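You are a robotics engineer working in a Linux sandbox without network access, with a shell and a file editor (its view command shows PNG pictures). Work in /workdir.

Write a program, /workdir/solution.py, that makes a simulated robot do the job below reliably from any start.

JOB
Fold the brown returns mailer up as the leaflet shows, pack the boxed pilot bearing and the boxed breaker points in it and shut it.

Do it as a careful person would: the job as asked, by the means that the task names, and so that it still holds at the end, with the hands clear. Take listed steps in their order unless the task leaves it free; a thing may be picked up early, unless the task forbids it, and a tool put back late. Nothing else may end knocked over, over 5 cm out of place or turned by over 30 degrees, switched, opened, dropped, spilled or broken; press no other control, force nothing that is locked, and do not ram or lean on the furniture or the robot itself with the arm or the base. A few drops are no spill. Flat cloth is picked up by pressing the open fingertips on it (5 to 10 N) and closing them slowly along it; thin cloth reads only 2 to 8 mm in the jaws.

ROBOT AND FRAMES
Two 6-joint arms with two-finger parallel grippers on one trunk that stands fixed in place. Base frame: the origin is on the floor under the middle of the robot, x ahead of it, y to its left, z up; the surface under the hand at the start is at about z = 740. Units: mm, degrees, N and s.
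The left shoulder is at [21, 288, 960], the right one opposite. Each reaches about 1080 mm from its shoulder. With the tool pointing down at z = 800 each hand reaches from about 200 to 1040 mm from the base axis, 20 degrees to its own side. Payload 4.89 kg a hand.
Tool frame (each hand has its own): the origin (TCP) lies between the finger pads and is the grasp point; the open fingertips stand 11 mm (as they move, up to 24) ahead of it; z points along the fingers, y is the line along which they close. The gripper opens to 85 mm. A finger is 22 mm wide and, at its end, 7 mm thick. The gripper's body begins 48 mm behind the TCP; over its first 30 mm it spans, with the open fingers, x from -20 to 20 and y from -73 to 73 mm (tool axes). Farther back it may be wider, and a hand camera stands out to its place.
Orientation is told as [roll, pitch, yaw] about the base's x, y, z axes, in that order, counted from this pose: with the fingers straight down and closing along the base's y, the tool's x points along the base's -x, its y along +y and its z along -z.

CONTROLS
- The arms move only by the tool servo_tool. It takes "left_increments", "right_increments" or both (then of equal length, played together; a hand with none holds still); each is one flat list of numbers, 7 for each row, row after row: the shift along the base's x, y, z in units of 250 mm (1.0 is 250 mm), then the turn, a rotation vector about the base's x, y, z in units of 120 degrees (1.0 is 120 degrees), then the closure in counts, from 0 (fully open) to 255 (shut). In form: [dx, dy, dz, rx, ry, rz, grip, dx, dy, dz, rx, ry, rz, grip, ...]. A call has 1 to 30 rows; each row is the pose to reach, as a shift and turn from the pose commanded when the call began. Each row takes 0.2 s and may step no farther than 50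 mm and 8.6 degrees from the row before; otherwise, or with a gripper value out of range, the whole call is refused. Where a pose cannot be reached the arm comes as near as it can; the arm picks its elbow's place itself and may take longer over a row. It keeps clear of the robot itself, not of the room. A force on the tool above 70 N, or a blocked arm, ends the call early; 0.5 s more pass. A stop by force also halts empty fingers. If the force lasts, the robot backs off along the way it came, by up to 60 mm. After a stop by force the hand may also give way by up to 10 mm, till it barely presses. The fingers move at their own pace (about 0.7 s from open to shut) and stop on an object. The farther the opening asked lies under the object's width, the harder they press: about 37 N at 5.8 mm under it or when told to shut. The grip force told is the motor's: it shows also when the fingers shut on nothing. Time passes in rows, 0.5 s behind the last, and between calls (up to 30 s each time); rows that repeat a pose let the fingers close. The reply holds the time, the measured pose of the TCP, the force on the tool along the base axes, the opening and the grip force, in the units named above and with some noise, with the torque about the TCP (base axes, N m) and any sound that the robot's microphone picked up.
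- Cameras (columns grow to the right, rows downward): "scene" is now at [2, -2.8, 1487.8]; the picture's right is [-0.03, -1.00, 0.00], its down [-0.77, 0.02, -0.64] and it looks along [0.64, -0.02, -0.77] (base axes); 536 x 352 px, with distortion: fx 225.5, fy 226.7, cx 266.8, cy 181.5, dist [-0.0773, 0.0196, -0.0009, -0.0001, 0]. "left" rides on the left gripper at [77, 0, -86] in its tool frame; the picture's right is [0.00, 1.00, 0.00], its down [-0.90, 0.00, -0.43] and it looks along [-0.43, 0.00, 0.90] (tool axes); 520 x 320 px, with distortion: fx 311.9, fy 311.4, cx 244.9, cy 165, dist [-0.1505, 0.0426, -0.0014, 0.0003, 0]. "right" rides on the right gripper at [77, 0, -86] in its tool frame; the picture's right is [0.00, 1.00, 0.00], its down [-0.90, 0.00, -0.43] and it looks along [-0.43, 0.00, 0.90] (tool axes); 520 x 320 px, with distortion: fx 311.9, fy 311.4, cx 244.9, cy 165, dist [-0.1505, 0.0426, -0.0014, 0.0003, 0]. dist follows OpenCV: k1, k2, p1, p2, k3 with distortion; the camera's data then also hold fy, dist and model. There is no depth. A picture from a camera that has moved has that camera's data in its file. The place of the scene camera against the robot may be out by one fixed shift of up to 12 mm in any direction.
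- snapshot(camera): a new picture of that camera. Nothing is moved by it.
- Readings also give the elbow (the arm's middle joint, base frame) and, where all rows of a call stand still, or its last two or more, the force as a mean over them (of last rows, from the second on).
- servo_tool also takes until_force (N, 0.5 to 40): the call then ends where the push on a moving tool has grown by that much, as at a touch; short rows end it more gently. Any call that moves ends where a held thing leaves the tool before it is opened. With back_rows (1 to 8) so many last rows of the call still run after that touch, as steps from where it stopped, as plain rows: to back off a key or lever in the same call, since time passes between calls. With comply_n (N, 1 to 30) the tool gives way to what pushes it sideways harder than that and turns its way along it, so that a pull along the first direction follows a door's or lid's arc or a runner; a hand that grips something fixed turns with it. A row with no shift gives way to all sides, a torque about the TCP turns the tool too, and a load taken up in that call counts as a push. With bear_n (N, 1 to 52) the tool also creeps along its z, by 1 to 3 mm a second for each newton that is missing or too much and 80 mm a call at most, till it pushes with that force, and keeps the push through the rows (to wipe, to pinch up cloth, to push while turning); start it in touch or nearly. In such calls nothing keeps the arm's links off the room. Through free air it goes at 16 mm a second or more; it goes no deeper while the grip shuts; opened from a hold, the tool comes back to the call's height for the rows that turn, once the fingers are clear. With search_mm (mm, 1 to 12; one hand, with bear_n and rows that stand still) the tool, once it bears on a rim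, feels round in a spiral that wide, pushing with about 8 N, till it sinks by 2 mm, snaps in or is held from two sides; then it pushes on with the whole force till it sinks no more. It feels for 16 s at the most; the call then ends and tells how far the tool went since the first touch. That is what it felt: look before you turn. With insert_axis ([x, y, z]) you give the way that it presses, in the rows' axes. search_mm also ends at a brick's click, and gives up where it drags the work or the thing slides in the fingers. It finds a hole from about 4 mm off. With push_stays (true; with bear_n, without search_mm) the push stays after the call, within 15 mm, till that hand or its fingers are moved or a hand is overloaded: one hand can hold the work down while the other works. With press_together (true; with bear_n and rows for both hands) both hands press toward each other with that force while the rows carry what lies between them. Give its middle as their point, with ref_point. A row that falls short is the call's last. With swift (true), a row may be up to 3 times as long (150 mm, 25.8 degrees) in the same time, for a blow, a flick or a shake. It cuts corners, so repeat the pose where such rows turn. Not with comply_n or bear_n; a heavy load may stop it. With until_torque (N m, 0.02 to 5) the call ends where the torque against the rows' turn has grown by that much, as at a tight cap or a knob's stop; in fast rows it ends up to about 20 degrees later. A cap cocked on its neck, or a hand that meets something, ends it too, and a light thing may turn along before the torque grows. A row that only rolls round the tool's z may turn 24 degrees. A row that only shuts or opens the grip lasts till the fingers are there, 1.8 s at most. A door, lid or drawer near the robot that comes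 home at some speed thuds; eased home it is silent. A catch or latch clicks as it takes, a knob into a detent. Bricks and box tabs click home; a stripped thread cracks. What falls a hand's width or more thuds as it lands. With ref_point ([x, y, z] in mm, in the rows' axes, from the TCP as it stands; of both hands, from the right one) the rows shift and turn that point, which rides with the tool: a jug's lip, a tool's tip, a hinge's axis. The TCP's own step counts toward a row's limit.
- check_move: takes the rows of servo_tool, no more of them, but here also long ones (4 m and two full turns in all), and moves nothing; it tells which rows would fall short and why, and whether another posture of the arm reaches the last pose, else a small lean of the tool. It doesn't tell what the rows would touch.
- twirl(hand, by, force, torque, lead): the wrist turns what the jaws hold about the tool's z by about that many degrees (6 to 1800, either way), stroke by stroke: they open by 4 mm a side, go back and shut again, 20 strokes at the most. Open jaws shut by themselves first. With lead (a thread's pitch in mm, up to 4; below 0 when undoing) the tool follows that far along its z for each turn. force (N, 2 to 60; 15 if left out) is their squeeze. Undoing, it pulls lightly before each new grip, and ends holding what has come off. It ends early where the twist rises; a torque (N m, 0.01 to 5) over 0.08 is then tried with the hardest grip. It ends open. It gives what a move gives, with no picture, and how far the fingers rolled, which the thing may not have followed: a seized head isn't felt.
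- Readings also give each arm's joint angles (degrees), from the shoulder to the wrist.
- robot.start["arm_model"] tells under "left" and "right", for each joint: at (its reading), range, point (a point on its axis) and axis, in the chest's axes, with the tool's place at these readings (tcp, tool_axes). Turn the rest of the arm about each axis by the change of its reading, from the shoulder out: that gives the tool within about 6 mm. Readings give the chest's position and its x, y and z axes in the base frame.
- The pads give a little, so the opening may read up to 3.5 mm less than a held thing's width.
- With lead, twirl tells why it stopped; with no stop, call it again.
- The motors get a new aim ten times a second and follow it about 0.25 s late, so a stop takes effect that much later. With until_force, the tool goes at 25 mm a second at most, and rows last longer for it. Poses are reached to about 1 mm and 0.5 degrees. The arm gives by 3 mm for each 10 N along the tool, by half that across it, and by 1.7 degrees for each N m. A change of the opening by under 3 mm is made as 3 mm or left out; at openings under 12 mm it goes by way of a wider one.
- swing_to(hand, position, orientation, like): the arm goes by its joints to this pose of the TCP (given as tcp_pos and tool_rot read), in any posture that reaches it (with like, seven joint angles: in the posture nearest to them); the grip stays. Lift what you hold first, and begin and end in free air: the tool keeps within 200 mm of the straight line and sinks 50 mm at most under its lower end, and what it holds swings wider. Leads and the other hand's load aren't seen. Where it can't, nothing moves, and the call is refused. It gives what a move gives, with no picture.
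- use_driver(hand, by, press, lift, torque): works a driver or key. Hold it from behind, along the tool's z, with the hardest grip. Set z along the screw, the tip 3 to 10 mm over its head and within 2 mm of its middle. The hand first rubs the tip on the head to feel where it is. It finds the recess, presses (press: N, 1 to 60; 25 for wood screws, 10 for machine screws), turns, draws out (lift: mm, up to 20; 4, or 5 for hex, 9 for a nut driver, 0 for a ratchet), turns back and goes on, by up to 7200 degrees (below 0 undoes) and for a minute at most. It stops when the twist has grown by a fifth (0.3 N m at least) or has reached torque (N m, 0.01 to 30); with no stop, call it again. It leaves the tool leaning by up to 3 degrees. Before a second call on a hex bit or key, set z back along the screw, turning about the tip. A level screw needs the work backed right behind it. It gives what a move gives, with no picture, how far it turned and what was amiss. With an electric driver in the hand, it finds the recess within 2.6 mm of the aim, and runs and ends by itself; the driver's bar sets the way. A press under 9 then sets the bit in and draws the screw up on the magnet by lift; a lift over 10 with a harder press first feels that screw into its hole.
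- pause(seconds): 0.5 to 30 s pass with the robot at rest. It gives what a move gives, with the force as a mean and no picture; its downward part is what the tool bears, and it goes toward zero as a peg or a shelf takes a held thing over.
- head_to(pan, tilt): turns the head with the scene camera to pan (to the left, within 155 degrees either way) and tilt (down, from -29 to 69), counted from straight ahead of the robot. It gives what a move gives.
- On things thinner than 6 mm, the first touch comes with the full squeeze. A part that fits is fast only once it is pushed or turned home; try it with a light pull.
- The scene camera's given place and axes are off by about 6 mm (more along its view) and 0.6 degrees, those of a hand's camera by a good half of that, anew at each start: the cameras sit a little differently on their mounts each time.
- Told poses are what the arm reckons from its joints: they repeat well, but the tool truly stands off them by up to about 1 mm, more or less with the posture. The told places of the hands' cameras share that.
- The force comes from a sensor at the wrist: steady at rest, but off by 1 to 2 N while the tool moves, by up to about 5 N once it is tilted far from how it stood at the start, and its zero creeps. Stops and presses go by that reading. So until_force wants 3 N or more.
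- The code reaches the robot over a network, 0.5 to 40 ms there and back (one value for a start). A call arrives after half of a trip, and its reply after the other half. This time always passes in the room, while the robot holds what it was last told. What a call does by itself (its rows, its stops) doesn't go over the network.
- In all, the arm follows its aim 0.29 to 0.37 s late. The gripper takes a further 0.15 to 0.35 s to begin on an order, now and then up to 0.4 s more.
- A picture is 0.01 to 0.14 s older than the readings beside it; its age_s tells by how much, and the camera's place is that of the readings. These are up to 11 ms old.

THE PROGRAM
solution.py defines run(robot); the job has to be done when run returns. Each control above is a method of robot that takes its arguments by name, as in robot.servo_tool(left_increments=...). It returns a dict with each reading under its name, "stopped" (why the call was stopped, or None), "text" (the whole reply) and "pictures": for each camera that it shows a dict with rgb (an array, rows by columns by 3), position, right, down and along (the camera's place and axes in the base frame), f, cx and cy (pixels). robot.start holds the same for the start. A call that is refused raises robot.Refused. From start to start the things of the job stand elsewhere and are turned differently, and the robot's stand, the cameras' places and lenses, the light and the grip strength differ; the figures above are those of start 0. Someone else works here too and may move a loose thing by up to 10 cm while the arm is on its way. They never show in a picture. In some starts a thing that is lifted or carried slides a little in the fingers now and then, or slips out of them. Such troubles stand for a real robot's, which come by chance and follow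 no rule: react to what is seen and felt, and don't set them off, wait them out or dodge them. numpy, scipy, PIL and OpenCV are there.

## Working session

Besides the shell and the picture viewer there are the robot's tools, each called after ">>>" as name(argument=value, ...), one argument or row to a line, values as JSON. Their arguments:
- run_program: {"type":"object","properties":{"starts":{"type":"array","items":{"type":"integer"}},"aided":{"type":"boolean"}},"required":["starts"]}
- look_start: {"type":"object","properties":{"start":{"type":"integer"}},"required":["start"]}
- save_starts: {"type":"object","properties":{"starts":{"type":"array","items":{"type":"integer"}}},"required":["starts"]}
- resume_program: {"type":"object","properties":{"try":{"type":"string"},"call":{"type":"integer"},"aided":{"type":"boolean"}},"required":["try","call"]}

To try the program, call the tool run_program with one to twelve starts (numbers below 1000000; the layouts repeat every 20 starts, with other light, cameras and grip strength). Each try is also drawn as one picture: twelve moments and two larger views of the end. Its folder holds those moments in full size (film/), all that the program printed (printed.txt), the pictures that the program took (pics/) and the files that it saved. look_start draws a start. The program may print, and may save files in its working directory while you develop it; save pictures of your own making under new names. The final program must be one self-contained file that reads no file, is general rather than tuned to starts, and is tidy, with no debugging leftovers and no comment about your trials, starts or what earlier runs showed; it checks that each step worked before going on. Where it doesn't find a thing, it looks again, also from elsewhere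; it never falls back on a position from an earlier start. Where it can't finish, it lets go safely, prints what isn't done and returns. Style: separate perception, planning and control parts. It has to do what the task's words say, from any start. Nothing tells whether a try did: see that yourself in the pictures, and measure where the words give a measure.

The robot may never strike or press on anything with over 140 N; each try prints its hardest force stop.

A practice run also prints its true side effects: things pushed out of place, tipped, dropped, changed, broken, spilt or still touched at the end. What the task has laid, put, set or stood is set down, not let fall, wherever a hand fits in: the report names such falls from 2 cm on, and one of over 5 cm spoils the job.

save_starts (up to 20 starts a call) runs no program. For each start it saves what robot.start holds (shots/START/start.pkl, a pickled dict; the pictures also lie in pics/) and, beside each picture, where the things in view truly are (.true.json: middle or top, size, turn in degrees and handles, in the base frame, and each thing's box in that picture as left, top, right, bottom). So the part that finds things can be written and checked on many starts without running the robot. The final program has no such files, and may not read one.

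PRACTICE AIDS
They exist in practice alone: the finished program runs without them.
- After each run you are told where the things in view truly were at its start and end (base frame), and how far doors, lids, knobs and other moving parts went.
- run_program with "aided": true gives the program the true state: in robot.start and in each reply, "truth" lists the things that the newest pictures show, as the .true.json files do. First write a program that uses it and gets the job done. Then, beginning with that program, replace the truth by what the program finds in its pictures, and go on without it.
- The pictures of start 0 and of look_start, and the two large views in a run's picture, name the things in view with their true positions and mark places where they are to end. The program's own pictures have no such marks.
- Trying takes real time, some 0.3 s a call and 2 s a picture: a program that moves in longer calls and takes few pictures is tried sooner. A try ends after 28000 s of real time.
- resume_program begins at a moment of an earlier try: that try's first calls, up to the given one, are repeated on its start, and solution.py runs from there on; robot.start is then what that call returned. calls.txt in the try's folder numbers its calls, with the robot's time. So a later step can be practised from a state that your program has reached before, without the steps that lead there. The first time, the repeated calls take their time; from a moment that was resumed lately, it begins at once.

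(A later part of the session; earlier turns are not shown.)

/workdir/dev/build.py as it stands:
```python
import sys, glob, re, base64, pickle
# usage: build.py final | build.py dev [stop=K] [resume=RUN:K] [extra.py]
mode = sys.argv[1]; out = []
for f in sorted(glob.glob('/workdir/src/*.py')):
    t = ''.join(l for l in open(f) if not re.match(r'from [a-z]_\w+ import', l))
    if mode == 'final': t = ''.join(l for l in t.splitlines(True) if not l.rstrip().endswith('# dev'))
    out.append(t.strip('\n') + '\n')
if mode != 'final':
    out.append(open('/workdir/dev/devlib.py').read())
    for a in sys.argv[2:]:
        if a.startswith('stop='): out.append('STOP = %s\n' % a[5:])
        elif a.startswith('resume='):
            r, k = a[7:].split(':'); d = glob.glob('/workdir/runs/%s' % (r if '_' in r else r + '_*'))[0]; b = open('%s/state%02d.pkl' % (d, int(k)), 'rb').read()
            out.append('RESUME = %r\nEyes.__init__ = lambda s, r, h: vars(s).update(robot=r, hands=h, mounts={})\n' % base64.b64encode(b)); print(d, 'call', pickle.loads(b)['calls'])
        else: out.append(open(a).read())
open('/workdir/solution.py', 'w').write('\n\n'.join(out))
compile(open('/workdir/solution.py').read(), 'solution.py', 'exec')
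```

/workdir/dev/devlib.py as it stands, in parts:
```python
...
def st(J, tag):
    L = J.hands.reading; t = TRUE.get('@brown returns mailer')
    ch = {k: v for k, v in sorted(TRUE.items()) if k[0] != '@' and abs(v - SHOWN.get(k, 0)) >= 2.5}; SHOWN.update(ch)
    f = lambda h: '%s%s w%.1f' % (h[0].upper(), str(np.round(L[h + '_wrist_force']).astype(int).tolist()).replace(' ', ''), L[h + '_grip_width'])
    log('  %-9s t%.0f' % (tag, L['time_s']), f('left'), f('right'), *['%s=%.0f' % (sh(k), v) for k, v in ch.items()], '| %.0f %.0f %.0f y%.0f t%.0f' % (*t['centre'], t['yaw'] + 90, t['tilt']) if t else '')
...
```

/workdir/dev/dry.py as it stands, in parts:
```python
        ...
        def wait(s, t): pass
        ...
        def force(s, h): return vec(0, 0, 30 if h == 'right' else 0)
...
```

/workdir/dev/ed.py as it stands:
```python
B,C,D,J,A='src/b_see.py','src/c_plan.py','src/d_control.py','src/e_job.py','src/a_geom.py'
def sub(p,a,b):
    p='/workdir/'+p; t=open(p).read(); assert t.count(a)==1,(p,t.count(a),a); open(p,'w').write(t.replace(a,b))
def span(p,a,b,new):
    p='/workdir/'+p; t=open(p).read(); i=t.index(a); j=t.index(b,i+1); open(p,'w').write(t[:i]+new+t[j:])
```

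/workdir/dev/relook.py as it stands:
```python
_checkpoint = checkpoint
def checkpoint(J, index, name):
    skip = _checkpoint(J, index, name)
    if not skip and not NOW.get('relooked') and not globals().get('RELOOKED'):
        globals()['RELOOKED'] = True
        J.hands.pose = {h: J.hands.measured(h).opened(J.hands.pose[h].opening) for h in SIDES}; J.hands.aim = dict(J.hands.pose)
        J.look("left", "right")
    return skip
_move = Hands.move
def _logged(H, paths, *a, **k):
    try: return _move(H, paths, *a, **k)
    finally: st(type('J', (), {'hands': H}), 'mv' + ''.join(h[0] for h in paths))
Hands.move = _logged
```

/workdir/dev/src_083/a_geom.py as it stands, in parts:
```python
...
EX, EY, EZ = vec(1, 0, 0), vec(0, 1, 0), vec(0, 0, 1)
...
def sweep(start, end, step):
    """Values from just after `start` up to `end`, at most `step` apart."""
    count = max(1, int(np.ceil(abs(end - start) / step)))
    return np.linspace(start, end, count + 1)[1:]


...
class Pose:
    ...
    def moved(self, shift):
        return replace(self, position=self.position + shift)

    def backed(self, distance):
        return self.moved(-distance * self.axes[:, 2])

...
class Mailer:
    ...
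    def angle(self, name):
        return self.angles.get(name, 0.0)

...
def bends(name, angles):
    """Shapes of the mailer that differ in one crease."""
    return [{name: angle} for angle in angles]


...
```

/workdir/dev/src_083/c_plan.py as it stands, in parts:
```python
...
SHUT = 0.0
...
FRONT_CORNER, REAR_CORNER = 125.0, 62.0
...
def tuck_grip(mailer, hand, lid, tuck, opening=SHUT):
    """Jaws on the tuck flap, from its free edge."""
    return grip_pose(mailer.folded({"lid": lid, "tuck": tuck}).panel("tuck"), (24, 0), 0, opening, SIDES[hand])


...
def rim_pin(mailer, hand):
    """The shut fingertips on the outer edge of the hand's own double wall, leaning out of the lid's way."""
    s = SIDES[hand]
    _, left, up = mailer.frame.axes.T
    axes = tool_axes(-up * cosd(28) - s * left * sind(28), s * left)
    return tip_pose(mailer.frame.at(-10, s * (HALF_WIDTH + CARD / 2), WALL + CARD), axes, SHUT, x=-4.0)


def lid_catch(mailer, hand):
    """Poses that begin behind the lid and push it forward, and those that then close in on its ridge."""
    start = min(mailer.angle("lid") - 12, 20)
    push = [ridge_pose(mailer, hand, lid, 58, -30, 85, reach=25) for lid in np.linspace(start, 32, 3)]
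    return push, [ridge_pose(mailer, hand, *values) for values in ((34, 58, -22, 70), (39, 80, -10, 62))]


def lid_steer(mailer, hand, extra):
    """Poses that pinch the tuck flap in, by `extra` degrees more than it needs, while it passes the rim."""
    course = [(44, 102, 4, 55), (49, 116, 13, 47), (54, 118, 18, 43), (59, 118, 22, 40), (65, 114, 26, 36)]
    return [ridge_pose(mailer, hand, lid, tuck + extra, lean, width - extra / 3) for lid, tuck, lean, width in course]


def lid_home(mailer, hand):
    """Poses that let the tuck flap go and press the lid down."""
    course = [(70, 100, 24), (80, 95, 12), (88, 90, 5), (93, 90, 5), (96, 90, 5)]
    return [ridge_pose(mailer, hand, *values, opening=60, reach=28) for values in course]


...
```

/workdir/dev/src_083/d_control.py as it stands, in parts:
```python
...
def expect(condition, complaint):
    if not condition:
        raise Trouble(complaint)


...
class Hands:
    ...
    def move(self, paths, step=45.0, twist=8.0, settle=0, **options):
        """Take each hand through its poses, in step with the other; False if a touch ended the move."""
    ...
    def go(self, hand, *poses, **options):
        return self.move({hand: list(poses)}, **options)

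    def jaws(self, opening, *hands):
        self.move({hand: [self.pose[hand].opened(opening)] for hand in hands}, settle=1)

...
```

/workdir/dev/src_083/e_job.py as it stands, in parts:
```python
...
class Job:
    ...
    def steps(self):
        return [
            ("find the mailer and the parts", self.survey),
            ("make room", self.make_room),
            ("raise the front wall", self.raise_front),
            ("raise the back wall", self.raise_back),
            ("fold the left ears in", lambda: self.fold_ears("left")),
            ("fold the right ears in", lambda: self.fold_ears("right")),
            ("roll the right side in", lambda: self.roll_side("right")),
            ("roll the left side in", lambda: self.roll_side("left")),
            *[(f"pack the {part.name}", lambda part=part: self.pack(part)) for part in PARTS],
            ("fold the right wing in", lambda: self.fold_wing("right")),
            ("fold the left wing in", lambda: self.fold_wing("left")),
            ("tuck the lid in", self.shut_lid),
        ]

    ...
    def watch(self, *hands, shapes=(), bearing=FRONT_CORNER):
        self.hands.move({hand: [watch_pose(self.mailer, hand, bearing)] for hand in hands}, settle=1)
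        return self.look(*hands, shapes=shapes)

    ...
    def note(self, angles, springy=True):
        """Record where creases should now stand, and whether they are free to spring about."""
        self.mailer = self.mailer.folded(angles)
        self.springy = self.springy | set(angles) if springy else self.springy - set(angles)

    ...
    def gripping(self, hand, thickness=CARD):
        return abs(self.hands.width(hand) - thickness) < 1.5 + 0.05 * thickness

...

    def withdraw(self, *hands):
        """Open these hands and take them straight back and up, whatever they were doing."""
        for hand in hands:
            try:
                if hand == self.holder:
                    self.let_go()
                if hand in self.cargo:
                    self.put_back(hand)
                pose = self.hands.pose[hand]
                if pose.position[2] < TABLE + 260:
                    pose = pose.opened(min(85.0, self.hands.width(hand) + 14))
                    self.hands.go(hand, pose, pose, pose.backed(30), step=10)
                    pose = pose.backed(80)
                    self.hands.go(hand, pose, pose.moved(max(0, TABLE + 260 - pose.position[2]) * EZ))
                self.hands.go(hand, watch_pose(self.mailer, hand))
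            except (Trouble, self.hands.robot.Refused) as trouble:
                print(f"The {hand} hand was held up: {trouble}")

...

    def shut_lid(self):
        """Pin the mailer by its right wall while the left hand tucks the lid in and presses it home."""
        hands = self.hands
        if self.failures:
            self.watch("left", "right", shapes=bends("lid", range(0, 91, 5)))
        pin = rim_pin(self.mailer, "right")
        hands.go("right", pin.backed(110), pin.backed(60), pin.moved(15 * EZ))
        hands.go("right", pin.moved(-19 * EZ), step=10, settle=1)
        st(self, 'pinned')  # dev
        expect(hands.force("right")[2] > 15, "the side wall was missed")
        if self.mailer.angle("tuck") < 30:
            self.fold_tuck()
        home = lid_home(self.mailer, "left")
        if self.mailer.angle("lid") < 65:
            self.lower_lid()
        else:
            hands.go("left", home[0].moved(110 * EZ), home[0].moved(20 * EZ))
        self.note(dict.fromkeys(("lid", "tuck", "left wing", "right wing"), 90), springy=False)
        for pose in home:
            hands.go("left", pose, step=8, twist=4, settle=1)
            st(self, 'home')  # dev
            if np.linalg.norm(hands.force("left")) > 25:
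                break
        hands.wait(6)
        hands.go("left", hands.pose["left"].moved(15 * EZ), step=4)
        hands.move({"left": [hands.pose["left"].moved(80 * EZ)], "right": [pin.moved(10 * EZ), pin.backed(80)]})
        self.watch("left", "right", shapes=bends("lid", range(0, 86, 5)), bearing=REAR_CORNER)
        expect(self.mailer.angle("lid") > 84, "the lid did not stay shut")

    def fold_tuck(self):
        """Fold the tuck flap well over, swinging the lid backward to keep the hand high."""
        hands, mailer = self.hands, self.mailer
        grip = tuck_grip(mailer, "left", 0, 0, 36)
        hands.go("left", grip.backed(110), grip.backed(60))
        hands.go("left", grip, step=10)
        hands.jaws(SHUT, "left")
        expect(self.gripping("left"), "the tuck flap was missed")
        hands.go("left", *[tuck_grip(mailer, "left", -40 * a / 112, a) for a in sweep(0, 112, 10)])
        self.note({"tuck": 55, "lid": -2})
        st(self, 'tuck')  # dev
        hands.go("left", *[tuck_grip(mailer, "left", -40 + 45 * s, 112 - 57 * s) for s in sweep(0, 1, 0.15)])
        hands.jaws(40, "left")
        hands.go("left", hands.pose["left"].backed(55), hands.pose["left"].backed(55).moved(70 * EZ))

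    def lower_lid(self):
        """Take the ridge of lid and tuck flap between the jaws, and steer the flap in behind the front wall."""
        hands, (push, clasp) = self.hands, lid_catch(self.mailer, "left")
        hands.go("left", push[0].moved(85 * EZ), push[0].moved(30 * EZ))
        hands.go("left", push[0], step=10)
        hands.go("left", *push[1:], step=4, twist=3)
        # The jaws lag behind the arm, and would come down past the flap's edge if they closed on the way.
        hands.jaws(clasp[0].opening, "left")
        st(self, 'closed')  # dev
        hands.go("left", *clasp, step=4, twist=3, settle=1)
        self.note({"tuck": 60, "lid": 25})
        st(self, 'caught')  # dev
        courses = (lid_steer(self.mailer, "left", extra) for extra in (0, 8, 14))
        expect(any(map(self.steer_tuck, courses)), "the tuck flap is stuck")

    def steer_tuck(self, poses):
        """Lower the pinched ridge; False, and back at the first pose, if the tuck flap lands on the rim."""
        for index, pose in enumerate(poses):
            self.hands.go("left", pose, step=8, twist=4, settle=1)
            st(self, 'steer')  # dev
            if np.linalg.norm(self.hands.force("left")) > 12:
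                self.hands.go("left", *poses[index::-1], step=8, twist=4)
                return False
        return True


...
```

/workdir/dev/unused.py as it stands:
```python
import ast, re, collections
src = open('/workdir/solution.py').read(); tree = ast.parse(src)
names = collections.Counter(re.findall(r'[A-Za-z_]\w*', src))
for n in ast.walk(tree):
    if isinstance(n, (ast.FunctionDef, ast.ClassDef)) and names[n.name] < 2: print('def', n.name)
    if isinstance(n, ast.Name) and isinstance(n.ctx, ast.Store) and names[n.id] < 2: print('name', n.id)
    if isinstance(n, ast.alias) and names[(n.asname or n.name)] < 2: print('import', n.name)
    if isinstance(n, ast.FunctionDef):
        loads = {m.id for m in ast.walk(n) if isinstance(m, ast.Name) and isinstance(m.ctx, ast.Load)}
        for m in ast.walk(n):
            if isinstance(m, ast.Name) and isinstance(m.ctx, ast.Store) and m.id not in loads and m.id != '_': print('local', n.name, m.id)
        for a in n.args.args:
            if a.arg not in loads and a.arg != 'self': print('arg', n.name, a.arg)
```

```bash
cd /workdir && cut -c1-200 runs/085_start235/log.txt | grep -v "^  steer\|^  home"
```

```text
== 12 tuck the lid in (call 224)
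      share 0.97 [(303, 20), (234, 0), (228, 4)]
  seen1 t0 575 -4 y-2.6 err +1.2 -1.2 -0.6 Lwing=96/93 lid=-2/-1 Rwing=92/90
  mvr       t378 L[1,1,0] w85.2 R[0,-2,0] w0.0 back=89 front=90 Lbe=89 Lfe=89 Linner=87 Louter=90 Ltop=92 Lwing=93 Rfe=89 Rinner=86 Router=90 Rtop=93 Rwing=90 | 574 -3 741 y-2 t0
  mvr       t380 L[0,1,0] w85.2 R[-6,-5,37] w0.0 | 574 -3 741 y-2 t0
  pinned    t380 L[0,1,0] w85.2 R[-6,-5,37] w0.0 | 574 -3 741 y-2 t0
  mvl       t382 L[0,0,1] w36.3 R[-5,-6,35] w0.0 | 574 -2 741 y-2 t0
  mvl       t384 L[1,0,0] w36.3 R[-5,-6,35] w0.0 | 575 -2 741 y-2 t0
  mvl       t386 L[1,0,0] w3.3 R[-4,-5,35] w0.0 | 575 -2 741 y-2 t0
  mvl       t389 L[4,1,8] w2.7 R[-1,-7,32] w0.0 back=86 lid=-33 tuck=109 | 576 -2 741 y-3 t0
  tuck      t389 L[4,1,8] w2.7 R[-1,-7,32] w0.0 | 576 -2 741 y-3 t0
  mvl       t391 L[2,4,3] w2.7 R[-1,-8,31] w0.0 back=90 lid=6 tuck=55 | 576 -2 741 y-3 t0
  mvl       t392 L[2,2,0] w39.9 R[-2,-7,31] w0.0 lid=-2 | 576 -1 741 y-3 t0
  mvl       t394 L[2,2,0] w39.9 R[-1,-7,31] w0.0 | 576 -1 741 y-3 t0
  mvl       t397 L[1,0,0] w85.2 R[-1,-7,32] w0.0 | 576 -1 741 y-3 t0
  mvl       t398 L[1,0,0] w85.2 R[-2,-7,32] w0.0 | 576 -1 741 y-3 t0
  mvl       t403 L[2,0,1] w85.2 R[0,-2,0] w0.0 lid=2 | 545 8 742 y-10 t0
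  mvl       t405 L[2,0,3] w72.0 R[0,-2,0] w0.0 lid=-10 tuck=71 | 524 12 741 y-10 t0
  closed    t405 L[2,0,3] w72.0 R[0,-2,0] w0.0 | 524 12 741 y-10 t0
  mvl       t407 L[-1,0,2] w62.7 R[0,-2,0] w0.0 tuck=94 | 524 12 742 y-10 t1
  caught    t407 L[-1,0,2] w62.7 R[0,-2,0] w0.0 | 524 12 742 y-10 t1
  mvl       t409 L[2,1,13] w61.2 R[0,-2,-1] w0.0 tuck=107 | 523 11 741 y-9 t0
  mvl       t410 L[2,1,13] w61.2 R[0,-1,0] w0.0 | 523 11 741 y-9 t0
  mvl       t412 L[3,1,12] w61.2 R[0,-2,0] w0.0 tuck=111 | 523 11 741 y-9 t0
  mvl       t412 L[3,1,12] w61.2 R[0,-2,0] w0.0 | 523 11 741 y-9 t0
  mvl       t413 L[3,0,14] w61.2 R[0,-1,-1] w0.0 lid=-13 | 523 11 741 y-9 t0
  mvl       t414 L[3,0,14] w61.2 R[0,-2,-1] w0.0 | 523 11 741 y-9 t0
PRINT Could not tuck the lid in: the tuck flap is stuck
  TROUBLE the tuck flap is stuck t414 L[3,0,14] w61.2 R[0,-2,-1] w0.0 | 523 11 741 y-9 t0
  mvl       t417 L[0,0,0] w75.9 R[0,-2,0] w0.0 lid=-6 tuck=70 | 523 11 741 y-9 t0
  mvl       t418 L[0,0,0] w75.9 R[0,-2,0] w0.0 tuck=65 | 523 11 741 y-9 t0
  mvl       t420 L[0,1,0] w84.9 R[0,-2,-1] w0.0 | 523 11 741 y-9 t0
  mvr       t422 L[1,1,0] w84.9 R[0,-2,-1] w14.1 | 523 11 741 y-9 t0
  mvr       t424 L[0,0,0] w84.9 R[1,-1,-1] w14.1 | 523 11 741 y-9 t0
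  mvr       t425 L[1,1,0] w84.9 R[0,-2,-1] w85.2 | 523 11 741 y-9 t0
      share 0.97 [(258, 10), (187, 5), (204, 4)]
  seen2 t0 524 10 y-9.3 err +1.2 -1.4 -0.3 Lwing=95/93 lid=-5/-6 Rwing=92/90 tuck=60/65
  mvlr      t427 L[1,0,0] w84.9 R[0,-2,0] w85.2 | 523 11 741 y-9 t0
      scan {'lid': 0} -6449
      share 0.98 [(244, 10), (194, 2), (216, 3)]
  seen3 t0 524 9 y-9.2 err +0.9 -1.5 -0.2 Lwing=95/93 lid=-6/-6 Rwing=94/90 tuck=64/65
  mvr       t430 L[1,1,0] w84.9 R[0,-2,-1] w0.0 | 523 11 741 y-9 t0
  mvr       t432 L[1,1,0] w84.9 R[-7,-5,39] w0.0 | 523 11 741 y-9 t0
  pinned    t432 L[1,1,0] w84.9 R[-7,-5,39] w0.0 | 523 11 741 y-9 t0
  mvl       t435 L[1,0,0] w84.9 R[-5,-6,38] w0.0 | 523 11 741 y-9 t0
  mvl       t436 L[1,0,1] w84.9 R[-4,-6,37] w0.0 | 523 12 741 y-9 t0
  mvl       t440 L[4,0,0] w85.2 R[-3,-6,37] w0.0 lid=28 | 523 12 741 y-9 t0
  mvl       t442 L[4,0,0] w70.8 R[-4,-6,37] w0.0 lid=34 | 523 12 741 y-9 t0
  closed    t442 L[4,0,0] w70.8 R[-4,-6,37] w0.0 | 523 12 741 y-9 t0
  mvl       t444 L[2,0,2] w61.5 R[-2,-7,36] w0.0 tuck=81 | 523 12 741 y-9 t0
  caught    t444 L[2,0,2] w61.5 R[-2,-7,36] w0.0 | 523 12 741 y-9 t0
  mvl       t446 L[0,0,2] w54.9 R[-2,-7,36] w0.0 lid=41 tuck=102 | 523 12 741 y-9 t0
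  mvl       t448 L[3,0,2] w48.0 R[-3,-9,34] w0.0 lid=44 tuck=116 | 524 12 741 y-9 t0
  mvl       t449 L[2,-1,2] w44.4 R[-3,-8,34] w0.0 lid=50 | 524 12 741 y-9 t0
  !! stopped in row 3 (left hand): the held thing left the tool; the commanded pose is now the measured one
  mvl       t451 L[-1,4,5] w40.5 R[-6,-12,34] w0.0 lid=56 | 524 13 741 y-9 t0
  !! stopped in row 3 (left hand): the held thing left the tool; the commanded pose is now the measured one
  mvl       t454 L[2,2,2] w36.3 R[-1,-8,37] w0.0 lid=62 tuck=112 | 524 13 741 y-9 t0
  mvl       t455 L[2,-1,3] w60.3 R[-2,-8,37] w0.0 lid=68 tuck=105 | 524 13 741 y-9 t0
  mvl       t456 L[2,0,2] w60.3 R[-3,-8,36] w0.0 lid=78 tuck=100 | 524 13 741 y-9 t0
  mvl       t458 L[0,1,3] w60.3 R[-2,-8,36] w0.0 lid=86 tuck=93 | 524 13 741 y-9 t0
  mvl       t459 L[1,2,3] w60.3 R[-1,-8,36] w0.0 lid=92 tuck=88 | 524 13 741 y-9 t0
  mvl       t460 L[2,1,9] w61.2 R[-1,-8,36] w0.0 | 524 13 741 y-9 t0
  mvl       t468 L[1,0,0] w60.0 R[-3,-8,35] w0.0 | 524 14 741 y-9 t0
  mvlr      t469 L[0,0,0] w60.0 R[0,-2,-1] w0.0 | 524 14 741 y-9 t0
  mvlr      t471 L[0,0,0] w84.9 R[-1,-1,-1] w84.9 | 524 14 741 y-9 t0
      scan {'lid': 85} 0
      share 0.98 [(208, 10), (132, 0), (133, 0)]
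  seen4 t0 525 12 y-9.4 err +1.1 -2.0 -0.4
PRINT The mailer is folded, packed and shut.
```

```bash
cd /workdir && cat dev/dry.py | head -70; grep -n "def watch_pose" -B3 -A12 src/c_plan.py; grep -n "def tuck_grip" -A12 src/c_plan.py
```

```text
import sys, glob, re, json, inspect, collections; sys.path[:0] = ['/workdir/dev']
import model
G = {'__name__': 'sol'}; sys.modules['sol'] = type(sys)('sol')
for f in sorted(glob.glob('/workdir/src/*.py')):
    exec(compile(''.join('\n' if re.match(r'from [a-z]_\w+ import', l) else l for l in open(f)), f, 'exec'), G)
for n in ('log', 'st', 'seen', 'seen_part', 'heard', 'checkpoint', 'expect'): G[n] = lambda *a: None
globals().update({k: v for k, v in G.items() if not k.startswith('__')})
def dry(start, front, verbose=('IK', 'BODY', 'LIMIT', 'HANDS', 'table', 'panel')):
    T = {t['name']: t for t in json.load(open(f'/workdir/shots/{start}/pics/000_scene.true.json'))['things']}
    C = model.Checker(); found = collections.OrderedDict()
    class H(Hands):
        def __init__(s):
            s.pose = {h: Pose(C.pose[h].position, C.pose[h].axes, 85.) for h in SIDES}; s.aim = s.pose; s.clicks = 0; s.n = 0; s.robot = type('R', (), {'Refused': KeyError})
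        def wait(s, t): pass
        def width(s, h): return s.pose[h].opening
        def force(s, h): return vec(0, 0, 30 if h == 'right' else 0)
        def _play(s, rows, options):
            lines = [fr.lineno for fr in inspect.stack(0) if fr.filename.endswith('e_job.py')] or [1]; key = (lines[0], lines[1] if len(lines) > 1 else 0); s.n += len(rows) + 3
            for row in rows:
                fast = {h: np.linalg.norm(row[h].position - s.pose[h].position) > 21 for h in row}; s.pose.update(row); pts = {}; bad = found.setdefault(key, {})
                def note(k, v): bad[k] = min(bad.get(k, 1e9), round(v))
                for h, p in s.pose.items():
                    if h in row:
                        err = C.move(h, p); q = C.q[h]; w3 = p.position - p.axes[:, 2] * 242
                        if err > 1: note(h[0] + ' IK', -err)
                        if model.margin(h, q) < 6: note(h[0] + ' LIMIT', model.margin(h, q))
                        if q[2] > 155: note(h[0] + ' BODY elbow', 157 - q[2])
                        if q[3] > 253: note(h[0] + ' BODY wrist', 256 - q[3])
                        if w3[0] < 235 and w3[2] < 935: note(h[0] + ' BODY x', w3[0] - 225)
                    P = model.hand_pts(p); P['arm'] = model.arm_pts(h, C.q[h]); pts[h] = np.vstack(list(P.values()))
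                    if h not in row: continue
                    for k, Q in P.items():
                        if k in ('cam', 'arm', 'body') and Q[:, 2].min() < 770: note(h[0] + ' %s/table' % k, Q[:, 2].min() - 740)
                        Q = Q[np.linalg.norm(Q - J.mailer.frame.origin, axis=1) < 300][::3]
                        if len(Q) and (fast[h] or k in ('cam', 'arm', 'body')) and 'panel' in verbose:
                            for name in PANELS:
                                d = model.panel_dist(J.mailer, name, Q).min()
                                if d < 7: note('%s %s/%s' % (h[0], k, name), d)
                d = model.cKDTree(pts['left'][::2]).query(pts['right'][::2], distance_upper_bound=40)[0].min()
                if d < 30: note('HANDS', d)
    J = Job.__new__(Job); G['Hands'] = lambda r: H(); G['Eyes'] = lambda r, h: type('E', (), {'take': lambda *a: []})(); J.__init__(None)
    t = T['brown returns mailer']; J.mailer = J.mailer.placed(*t['centre'][:2], t['yaw'] + 90)
    J.boxes = {p: Box(Frame.flat(*T[p.name]['centre'], T[p.name]['yaw']), p.stances[0]) for p in PARTS}
    J.table = Table(front, front + 480, np.where((GRID[..., 0] > front + 70) & (abs(GRID[..., 1]) < 520), 99., 0))
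    J.look = lambda *a, **k: []; J.gripping = lambda *a: True; J.carrying = lambda *a: True; J.seek = lambda p, _: J.boxes[p]; G['scan_crease'] = lambda m, *a: m
    def survey():
        for views in zip(*[survey_poses(J.mailer, h) for h in SIDES]): J.hands.move({h: [v] for h, v in zip(SIDES, views)})
    J.survey = survey; J.find = lambda p: J.boxes[p]
    for name, step in J.steps()[:int(sys.argv[3]) if len(sys.argv) > 3 else 99]: step()
    src = open('/workdir/src/e_job.py').read().split('\n')
    print('start', start, 'rows', J.hands.n, 'secs', J.hands.n * .2)
    for (a, b), bad in found.items():
        if bad: print(' ', a, b, src[a - 1].strip()[:60], bad)
if __name__ == '__main__': dry(int(sys.argv[1]), int(sys.argv[2]))
30-    return view_pose(mailer.frame.at(0, 0, 20), mailer.frame.axes @ vec(-cosd(30), SIDES[hand] * sind(30), 0), 12, 350)
31-
32-
33:def watch_pose(mailer, hand, bearing=FRONT_CORNER):
34-    """Clear of the mailer in any state, and looking at it from a corner on the hand's own side."""
35-    out = mailer.frame.axes @ vec(cosd(bearing), SIDES[hand] * sind(bearing), 0)
36-    return view_pose(mailer.frame.at(10, SIDES[hand] * 15, 40), out, 42, 400)
37-
38-
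39-# --------------------------------------------------------------------------------------
40-# Room on the table
41-# --------------------------------------------------------------------------------------
42-
43-
44-def stations(table):
45-    """How far ahead the mailer is to lie while flat, while its back wall is raised, and from then on."""
286:def tuck_grip(mailer, hand, lid, tuck, opening=SHUT):
287-    """Jaws on the tuck flap, from its free edge."""
288-    return grip_pose(mailer.folded({"lid": lid, "tuck": tuck}).panel("tuck"), (24, 0), 0, opening, SIDES[hand])
289-
290-
291-def wing_pose(mailer, side, angle):
292-    """The shut fingertips on the outer face of a wing that is folded by `angle`."""
293-    name = side + " wing"
294-    panel = mailer.folded({name: angle}).panel(name)
295-    swing = np.interp(angle, (-30, 30, 130), (25, 0, -26))
296-    return touch_pose(panel.at(38, -SIDES[side] * 58, -CARD / 2), -panel.axes[:, 2], side_axes(mailer, side, 58, swing))
297-
298-
```

```bash
cd /workdir && python3 - <<'EOF'
import sys; sys.path.insert(0,'dev')
from ed import *
s=open(J).read()
a=s.index('    def shut_lid(self):'); b=s.index('    def steer_tuck(self, poses):')
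new='''    def fold_tuck(self):
        """Fold the tuck flap well over, swinging the lid backward to keep the hand high."""
        hands, mailer = self.hands, self.mailer
        if mailer.angle("tuck") < 30:
            self.pin()
            grip = tuck_grip(mailer, "left", 0, 0, 36)
            hands.go("left", grip.backed(110), grip.backed(60))
            hands.go("left", grip, step=10)
            hands.jaws(SHUT, "left")
            expect(self.gripping("left"), "the tuck flap was missed")
            hands.go("left", *[tuck_grip(mailer, "left", -40 * a / 112, a) for a in sweep(0, 112, 10)])
            self.note({"tuck": 55, "lid": -2})
            st(self, 'tuck')  # dev
            hands.go("left", *[tuck_grip(mailer, "left", -40 + 45 * s, 112 - 57 * s) for s in sweep(0, 1, 0.15)])
            hands.jaws(40, "left")
            hands.go("left", hands.pose["left"].backed(55))
            self.unpin()
        self.watch("left", "right", shapes=bends("tuck", (15, 0)))
        expect(self.mailer.angle("tuck") > 30, "the tuck flap sprang back")

    def shut_lid(self):
        """Tuck the lid in and press it home."""
        hands = self.hands
        if self.failures:
            self.watch("left", "right", shapes=bends("lid", range(0, 91, 5)))
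        self.pin()
        home = lid_home(self.mailer, "left")
        if self.mailer.angle("lid") < 65:
            self.lower_lid()
        else:
            hands.go("left", home[0].moved(110 * EZ), home[0].moved(20 * EZ))
        self.note(dict.fromkeys(("lid", "tuck", "left wing", "right wing"), 90), springy=False)
        for pose in home:
            hands.go("left", pose, step=8, twist=4, settle=1)
            st(self, 'home')  # dev
            if np.linalg.norm(hands.force("left")) > 25:
                break
        hands.wait(6)
        hands.go("left", hands.pose["left"].moved(15 * EZ), step=4)
        self.unpin()
        self.watch("left", "right", shapes=bends("lid", range(0, 86, 5)), bearing=REAR_CORNER)
        expect(self.mailer.angle("lid") > 84, "the lid did not stay shut")

    def lower_lid(self):
        """Take the ridge of lid and tuck flap between the jaws, and steer the flap in behind the front wall."""
        hands, (push, clasp) = self.hands, lid_catch(self.mailer, "left")
        hands.go("left", push[0].moved(85 * EZ), push[0].moved(30 * EZ))
        hands.go("left", push[0], step=10)
        for pose in push[1:]:
            hands.go("left", pose, step=4, twist=3)
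            self.check_pin()
        # The jaws lag behind the arm, and would come down past the flap's edge if they closed on the way.
        hands.jaws(clasp[0].opening, "left")
        st(self, 'closed')  # dev
        hands.go("left", *clasp, step=4, twist=3, settle=1)
        self.note({"tuck": 60, "lid": 25})
        st(self, 'caught')  # dev
        self.check_pin()
        courses = (lid_steer(self.mailer, "left", extra) for extra in (0, 8, 14))
        expect(any(map(self.steer_tuck, courses)), "the tuck flap is stuck")

'''
open(J,'w').write(s[:a]+new+s[b:])
sub(J,'''            ("tuck the lid in", self.shut_lid),
''','''            ("fold the tuck flap over", self.fold_tuck),
            ("tuck the lid in", self.shut_lid),
''')
sub(J,'''    def withdraw(self, *hands):
''','''    def pin(self):
        """Pin the mailer to the table by its right wall."""
        pin = rim_pin(self.mailer, "right")
        self.hands.go("right", pin.backed(110), pin.backed(60), pin.moved(15 * EZ))
        self.hands.go("right", pin.moved(-19 * EZ), step=10, settle=1)
        st(self, 'pinned')  # dev
        self.check_pin()

    def check_pin(self):
        expect(self.hands.force("right")[2] > 15, "the side wall is not under the fingertips")

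    def unpin(self):
        """Lift both hands off the pinned mailer."""
        hands, pin = self.hands, rim_pin(self.mailer, "right")
        hands.move({"left": [hands.pose["left"].moved(80 * EZ)], "right": [pin.moved(10 * EZ), pin.backed(80)]})

    def withdraw(self, *hands):
''')
EOF
sed -i "s/G\['scan_crease'\] = lambda m, \*a: m/G['best_shape'] = lambda m, *a: m; J.peek = lambda p, h: Box(Frame.flat(*J.mailer.frame.at(0, 35, 12), 0), p.stances[0])/" dev/dry.py; time python3 dev/dry.py 15 470 | tail -14; grep -n "def fold_tuck" src/e_job.py; python3 dev/build.py dev resume=084_start235:12 dev/relook.py
```

```text
  384 339 hands.go("right", hands.pose["right"].moved(vec(0, -130, 30) {'r BODY elbow': 1}
  448 422 hands.go(side, *approach, *roll.astride, step=6, twist=5) {'r body/right inner': 0, 'l body/left inner': 0}
  450 422 hands.go(side, *roll.squeeze, settle=4) {'r body/right inner': 0, 'l body/left inner': 0}
  453 422 hands.go(side, *roll.leave) {'r body/right inner': 0, 'r pad/right inner': 0, 'r link/right inner': 0, 'l body/left inner': 0, 'l pad/left inner': 0, 'l link/left inner': 0}
  425 36 hands.go(side, rim.moved(14 * EZ), settle=2) {'r body/tuck': 0}
  426 36 hands.go(side, rim.moved(-11 * EZ), step=4, settle=2) {'r body/tuck': 3}
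  428 36 hands.go(side, rim.moved(14 * EZ)) {'r body/tuck': 0}
  431 36 hands.go(side, rim.moved(70 * EZ), rim.moved(vec(-40, SIDES[ {'r body/tuck': 4}
  158 578 self.hands.go(hand, grip.backed(60).moved(30 * EZ), grip.bac {'HANDS': 0}
  159 578 self.hands.enter(hand, grip) {'HANDS': 0}
  160 578 self.hands.jaws(SHUT, hand) {'HANDS': 2}
  580 39 hands.go(side, push[0].moved(vec(-60, SIDES[side] * 50, 60)) {'HANDS': 20}
  603 0 hands.go("left", *[tuck_grip(mailer, "left", -40 + 45 * s, 1 {'l body/tuck': 2}
  644 618 hands.go("left", *clasp, step=4, twist=3, settle=1) {'l body/tuck': 0}
590:    def fold_tuck(self):
/workdir/runs/084_start235 call 224
real	0m44.164s
user	0m40.751s
sys	0m0.124s
```

>>> resume_program(
  try="083_start235",
  call=225,
  aided=true,
)

```text
start 235: the program ran to its end; ended at 440 s after 43 calls; force stops 0; side effects: none; picture: runs/086_start235/film.png
truly, at the start (base frame, mm): brown returns mailer middle [577.0, -28.0, 741.0], turned -81.0 degrees; boxed pilot bearing middle [700.0, 333.0, 749.0], turned 51.0 degrees; brown returns mailer inside top [581.0, -28.0, 743.0], turned -81.0 degrees; boxed breaker points middle [668.0, -335.0, 749.0], turned 153.0 degrees; brown returns mailer right inner wall middle [608.0, -215.0, 741.0], turned to -0.0 degrees (shut 90.0, open 0.0); brown returns mailer right wall top middle [602.0, -181.0, 741.0], turned to -0.0 degrees (shut 90.0, open 0.0); brown returns mailer left inner wall middle [546.0, 158.0, 741.0], turned to -0.0 degrees (shut 90.0, open 0.0); brown returns mailer right front ear middle [514.0, -148.0, 741.0], turned to -0.0 degrees (shut 90.0, open 0.0); brown returns mailer right outer wall middle [596.0, -147.0, 741.0], turned to -0.0 degrees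 (shut 90.0, open 0.0); brown returns mailer left wall top middle [551.0, 125.0, 741.0], turned to -0.0 degrees (shut 90.0, open 0.0); brown returns mailer left back ear middle [640.0, 91.0, 741.0], turned to 0.0 degrees (shut 90.0, open 0.0); brown returns mailer left lid wing middle [722.0, 97.0, 741.0], turned to 0.0 degrees (shut 90.0, open 0.0); brown returns mailer left outer wall middle [557.0, 90.0, 741.0], turned to -0.0 degrees (shut 90.0, open 0.0); brown returns mailer right back ear middle [675.0, -121.0, 741.0], turned to 0.0 degrees (shut 90.0, open 0.0); brown returns mailer front wall middle [495.0, -42.0, 741.0], turned to 0.0 degrees (shut 90.0, open 0.0); brown returns mailer left front ear middle [479.0, 65.0, 741.0], turned to -0.0 degrees (shut 90.0, open 0.0)
truly, at the end (base frame, mm): brown returns mailer left wall top middle [581.0, 86.0, 804.0], turned to 92.5 degrees (shut 90.0, open 0.0); brown returns mailer right wall top middle [571.0, -84.0, 804.0], turned to 92.2 degrees (shut 90.0, open 0.0); brown returns mailer left lid wing middle [582.0, 77.0, 779.0], turned to 93.0 degrees (shut 90.0, open 0.0); brown returns mailer right lid wing middle [573.0, -76.0, 779.0], turned to 89.6 degrees (shut 90.0, open 0.0); brown returns mailer left outer wall middle [581.0, 90.0, 773.0], turned to 89.6 degrees (shut 90.0, open 0.0); brown returns mailer right outer wall middle [571.0, -87.0, 773.0], turned to 89.6 degrees (shut 90.0, open 0.0); brown returns mailer left inner wall middle [581.0, 83.0, 774.0], turned to 86.9 degrees (shut 90.0, open 0.0); brown returns mailer right inner wall middle [572.0, -80.0, 774.0], turned to 87.1 degrees (shut 90.0, open 0.0); brown returns mailer lid middle [576.0, 1.0, 802.0], turned to 91.5 degrees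 (shut 90.0, open 0.0); brown returns mailer back wall middle [627.0, -1.0, 773.0], turned to 91.1 degrees (shut 90.0, open 0.0); brown returns mailer front wall middle [524.0, 4.0, 773.0], turned to 89.2 degrees (shut 90.0, open 0.0)
truly, parts that move: brown returns mailer right inner wall turns from 90 (shut) to 0 (open) degrees: -0 at the start, -0 to 87.1 on the way, 87.1 at the end; brown returns mailer right wall top turns from 90 (shut) to 0 (open) degrees: -0 at the start, -0 to 92.8 on the way, 92.2 at the end; brown returns mailer left inner wall turns from 90 (shut) to 0 (open) degrees: -0 at the start, -0 to 86.9 on the way, 86.9 at the end; brown returns mailer right front ear turns from 90 (shut) to 0 (open) degrees: -0 at the start, -0 to -0 on the way, -0 at the end; brown returns mailer right outer wall turns from 90 (shut) to 0 (open) degrees: -0 at the start, -0 to 90.4 on the way, 89.6 at the end; brown returns mailer left wall top turns from 90 (shut) to 0 (open) degrees: -0 at the start, -0 to 92.5 on the way, 92.5 at the end; brown returns mailer left back ear turns from 90 (shut) to 0 (open) degrees: 0 at the start, 0 to 0 on the way, 0 at the end; brown returns mailer left lid wing turns from 90 (shut) to 0 (open) degrees: 0 at the start, 0 to 93.1 on the way, 93 at the end
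The mailer is folded, packed and shut.
```

```bash
cd /workdir && cut -c1-200 runs/086_start235/log.txt | grep -v "^  steer\|^  home"
```

```text
== 12 fold the tuck flap over (call 224)
      share 0.97 [(305, 18), (232, 0), (227, 3)]
  seen1 t0 575 -4 y-2.6 err +1.1 -1.1 -0.6 Lwing=96/93 lid=-2/-1 Rwing=92/90
  mvr       t378 L[0,1,0] w85.2 R[0,-2,-1] w0.0 back=89 front=90 Linner=87 Louter=90 Ltop=92 Lwing=93 Rinner=86 Router=90 Rtop=93 Rwing=90 | 574 -3 741 y-2 t0
  mvr       t380 L[1,1,0] w85.2 R[-6,-6,36] w0.0 | 574 -3 741 y-2 t0
  pinned    t380 L[1,1,0] w85.2 R[-6,-6,36] w0.0 | 574 -3 741 y-2 t0
  mvl       t382 L[0,0,0] w36.3 R[-6,-7,35] w0.0 | 575 -2 741 y-2 t0
  mvl       t384 L[1,0,0] w36.3 R[-6,-7,36] w0.0 | 575 -2 741 y-2 t0
  mvl       t386 L[1,0,0] w3.3 R[-5,-7,36] w0.0 | 575 -2 741 y-2 t0
  mvl       t389 L[4,3,8] w2.7 R[-2,-7,32] w0.0 back=87 lid=-33 tuck=110 | 576 -2 741 y-3 t0
  tuck      t389 L[4,3,8] w2.7 R[-2,-7,32] w0.0 | 576 -2 741 y-3 t0
  mvl       t391 L[2,3,3] w2.7 R[-2,-8,32] w0.0 back=90 lid=6 tuck=55 | 576 -2 741 y-3 t0
  mvl       t392 L[2,2,0] w39.9 R[-2,-7,32] w0.0 lid=-2 | 576 -1 741 y-3 t0
  mvl       t394 L[2,2,0] w39.9 R[-1,-7,32] w0.0 | 576 -1 741 y-3 t0
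  mvlr      t396 L[2,2,0] w39.9 R[0,-1,0] w0.0 | 576 -1 741 y-3 t0
  mvlr      t398 L[0,1,0] w85.2 R[0,-2,0] w85.2 | 576 -1 741 y-3 t0
      scan {'tuck': 15} -20922
      share 0.96 [(311, 26), (276, 3), (278, 4)]
  seen2 t0 576 -2 y-3.4 err +0.5 -1.3 -0.4 Lwing=95/93 lid=-2/-2 Rwing=91/90 tuck=54/55
== 13 tuck the lid in (call 241)
  mvr       t401 L[0,1,0] w85.2 R[0,-2,0] w0.0 | 576 -1 741 y-3 t0
  mvr       t403 L[0,1,0] w85.2 R[-8,-5,36] w0.0 | 576 -1 741 y-3 t0
  pinned    t403 L[0,1,0] w85.2 R[-8,-5,36] w0.0 | 576 -1 741 y-3 t0
  mvl       t406 L[1,0,0] w85.2 R[-6,-5,35] w0.0 | 576 -1 741 y-3 t0
  mvl       t407 L[0,0,0] w85.2 R[-6,-5,36] w0.0 | 576 0 741 y-3 t0
  mvl       t409 L[2,0,0] w85.2 R[-5,-5,35] w0.0 lid=7 | 576 0 741 y-3 t0
  mvl       t411 L[4,-1,0] w85.2 R[-5,-5,35] w0.0 lid=28 | 576 0 741 y-3 t0
  mvl       t413 L[3,0,1] w70.8 R[-5,-5,34] w0.0 lid=35 | 576 0 741 y-3 t0
  closed    t413 L[3,0,1] w70.8 R[-5,-5,34] w0.0 | 576 0 741 y-3 t0
  mvl       t415 L[0,0,2] w60.3 R[-3,-7,34] w0.0 tuck=78 | 576 0 741 y-3 t0
  caught    t415 L[0,0,2] w60.3 R[-3,-7,34] w0.0 | 576 0 741 y-3 t0
  mvl       t417 L[-1,1,3] w55.5 R[-3,-7,34] w0.0 lid=42 tuck=99 | 576 0 741 y-3 t0
  mvl       t418 L[-1,1,3] w48.0 R[-3,-7,34] w0.0 lid=46 tuck=113 | 576 0 741 y-3 t0
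  mvl       t419 L[2,0,2] w44.4 R[-3,-7,35] w0.0 lid=50 tuck=115 | 576 0 741 y-3 t0
  mvl       t420 L[2,0,2] w41.1 R[-2,-8,34] w0.0 lid=56 | 576 0 741 y-3 t0
  !! stopped in row 3 (left hand): the held thing left the tool; the commanded pose is now the measured one
  mvl       t423 L[0,4,3] w37.2 R[-2,-9,35] w0.0 lid=62 tuck=110 | 577 0 741 y-3 t0
  mvl       t424 L[3,1,2] w61.2 R[-2,-9,35] w0.0 lid=67 tuck=106 | 577 0 741 y-3 t0
  mvl       t426 L[0,0,3] w60.9 R[-2,-9,35] w0.0 lid=77 tuck=100 | 577 0 741 y-3 t0
  mvl       t427 L[0,1,3] w60.9 R[-2,-8,35] w0.0 lid=86 tuck=94 | 577 1 741 y-3 t0
  mvl       t428 L[1,0,2] w60.9 R[-2,-8,34] w0.0 lid=92 tuck=88 | 577 1 741 y-3 t0
  mvl       t429 L[0,1,7] w61.2 R[-1,-8,34] w0.0 | 577 1 741 y-3 t0
  mvl       t437 L[0,0,0] w60.9 R[-1,-8,35] w0.0 | 577 1 741 y-3 t0
  mvlr      t438 L[0,0,0] w60.9 R[0,-2,-1] w0.0 | 576 1 741 y-3 t0
  mvlr      t440 L[0,0,0] w85.2 R[-1,-1,-1] w85.2 | 576 1 741 y-3 t0
      scan {'lid': 85} -30
      share 0.98 [(270, 12), (148, 1), (156, 0)]
  seen3 t0 578 -1 y-3.7 err +1.7 -1.8 -0.7
PRINT The mailer is folded, packed and shut.
```

```bash
cd /workdir && python3 - <<'EOF'
import sys; sys.path.insert(0,'dev')
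from ed import *
sub(J,'''        """Pin the mailer to the table by its right wall."""
''','''        """Pin the mailer to the table by its right wall.  The fingertips creep there, so each step pins anew."""
''')
EOF
python3 dev/build.py final; python3 dev/unused.py; awk 'length>120' solution.py; grep -n "# dev\| log(\|st(self\|truth\|open(" solution.py; cp solution.py dev/final_087.py; rm -rf dev/src_087; cp -r src dev/src_087
```

```text
local search_mailer row
local search_mailer row
1747:        rest = part_rest(self.mailer, side, width)
1752:        rest = part_rest(self.mailer, side, width)
```

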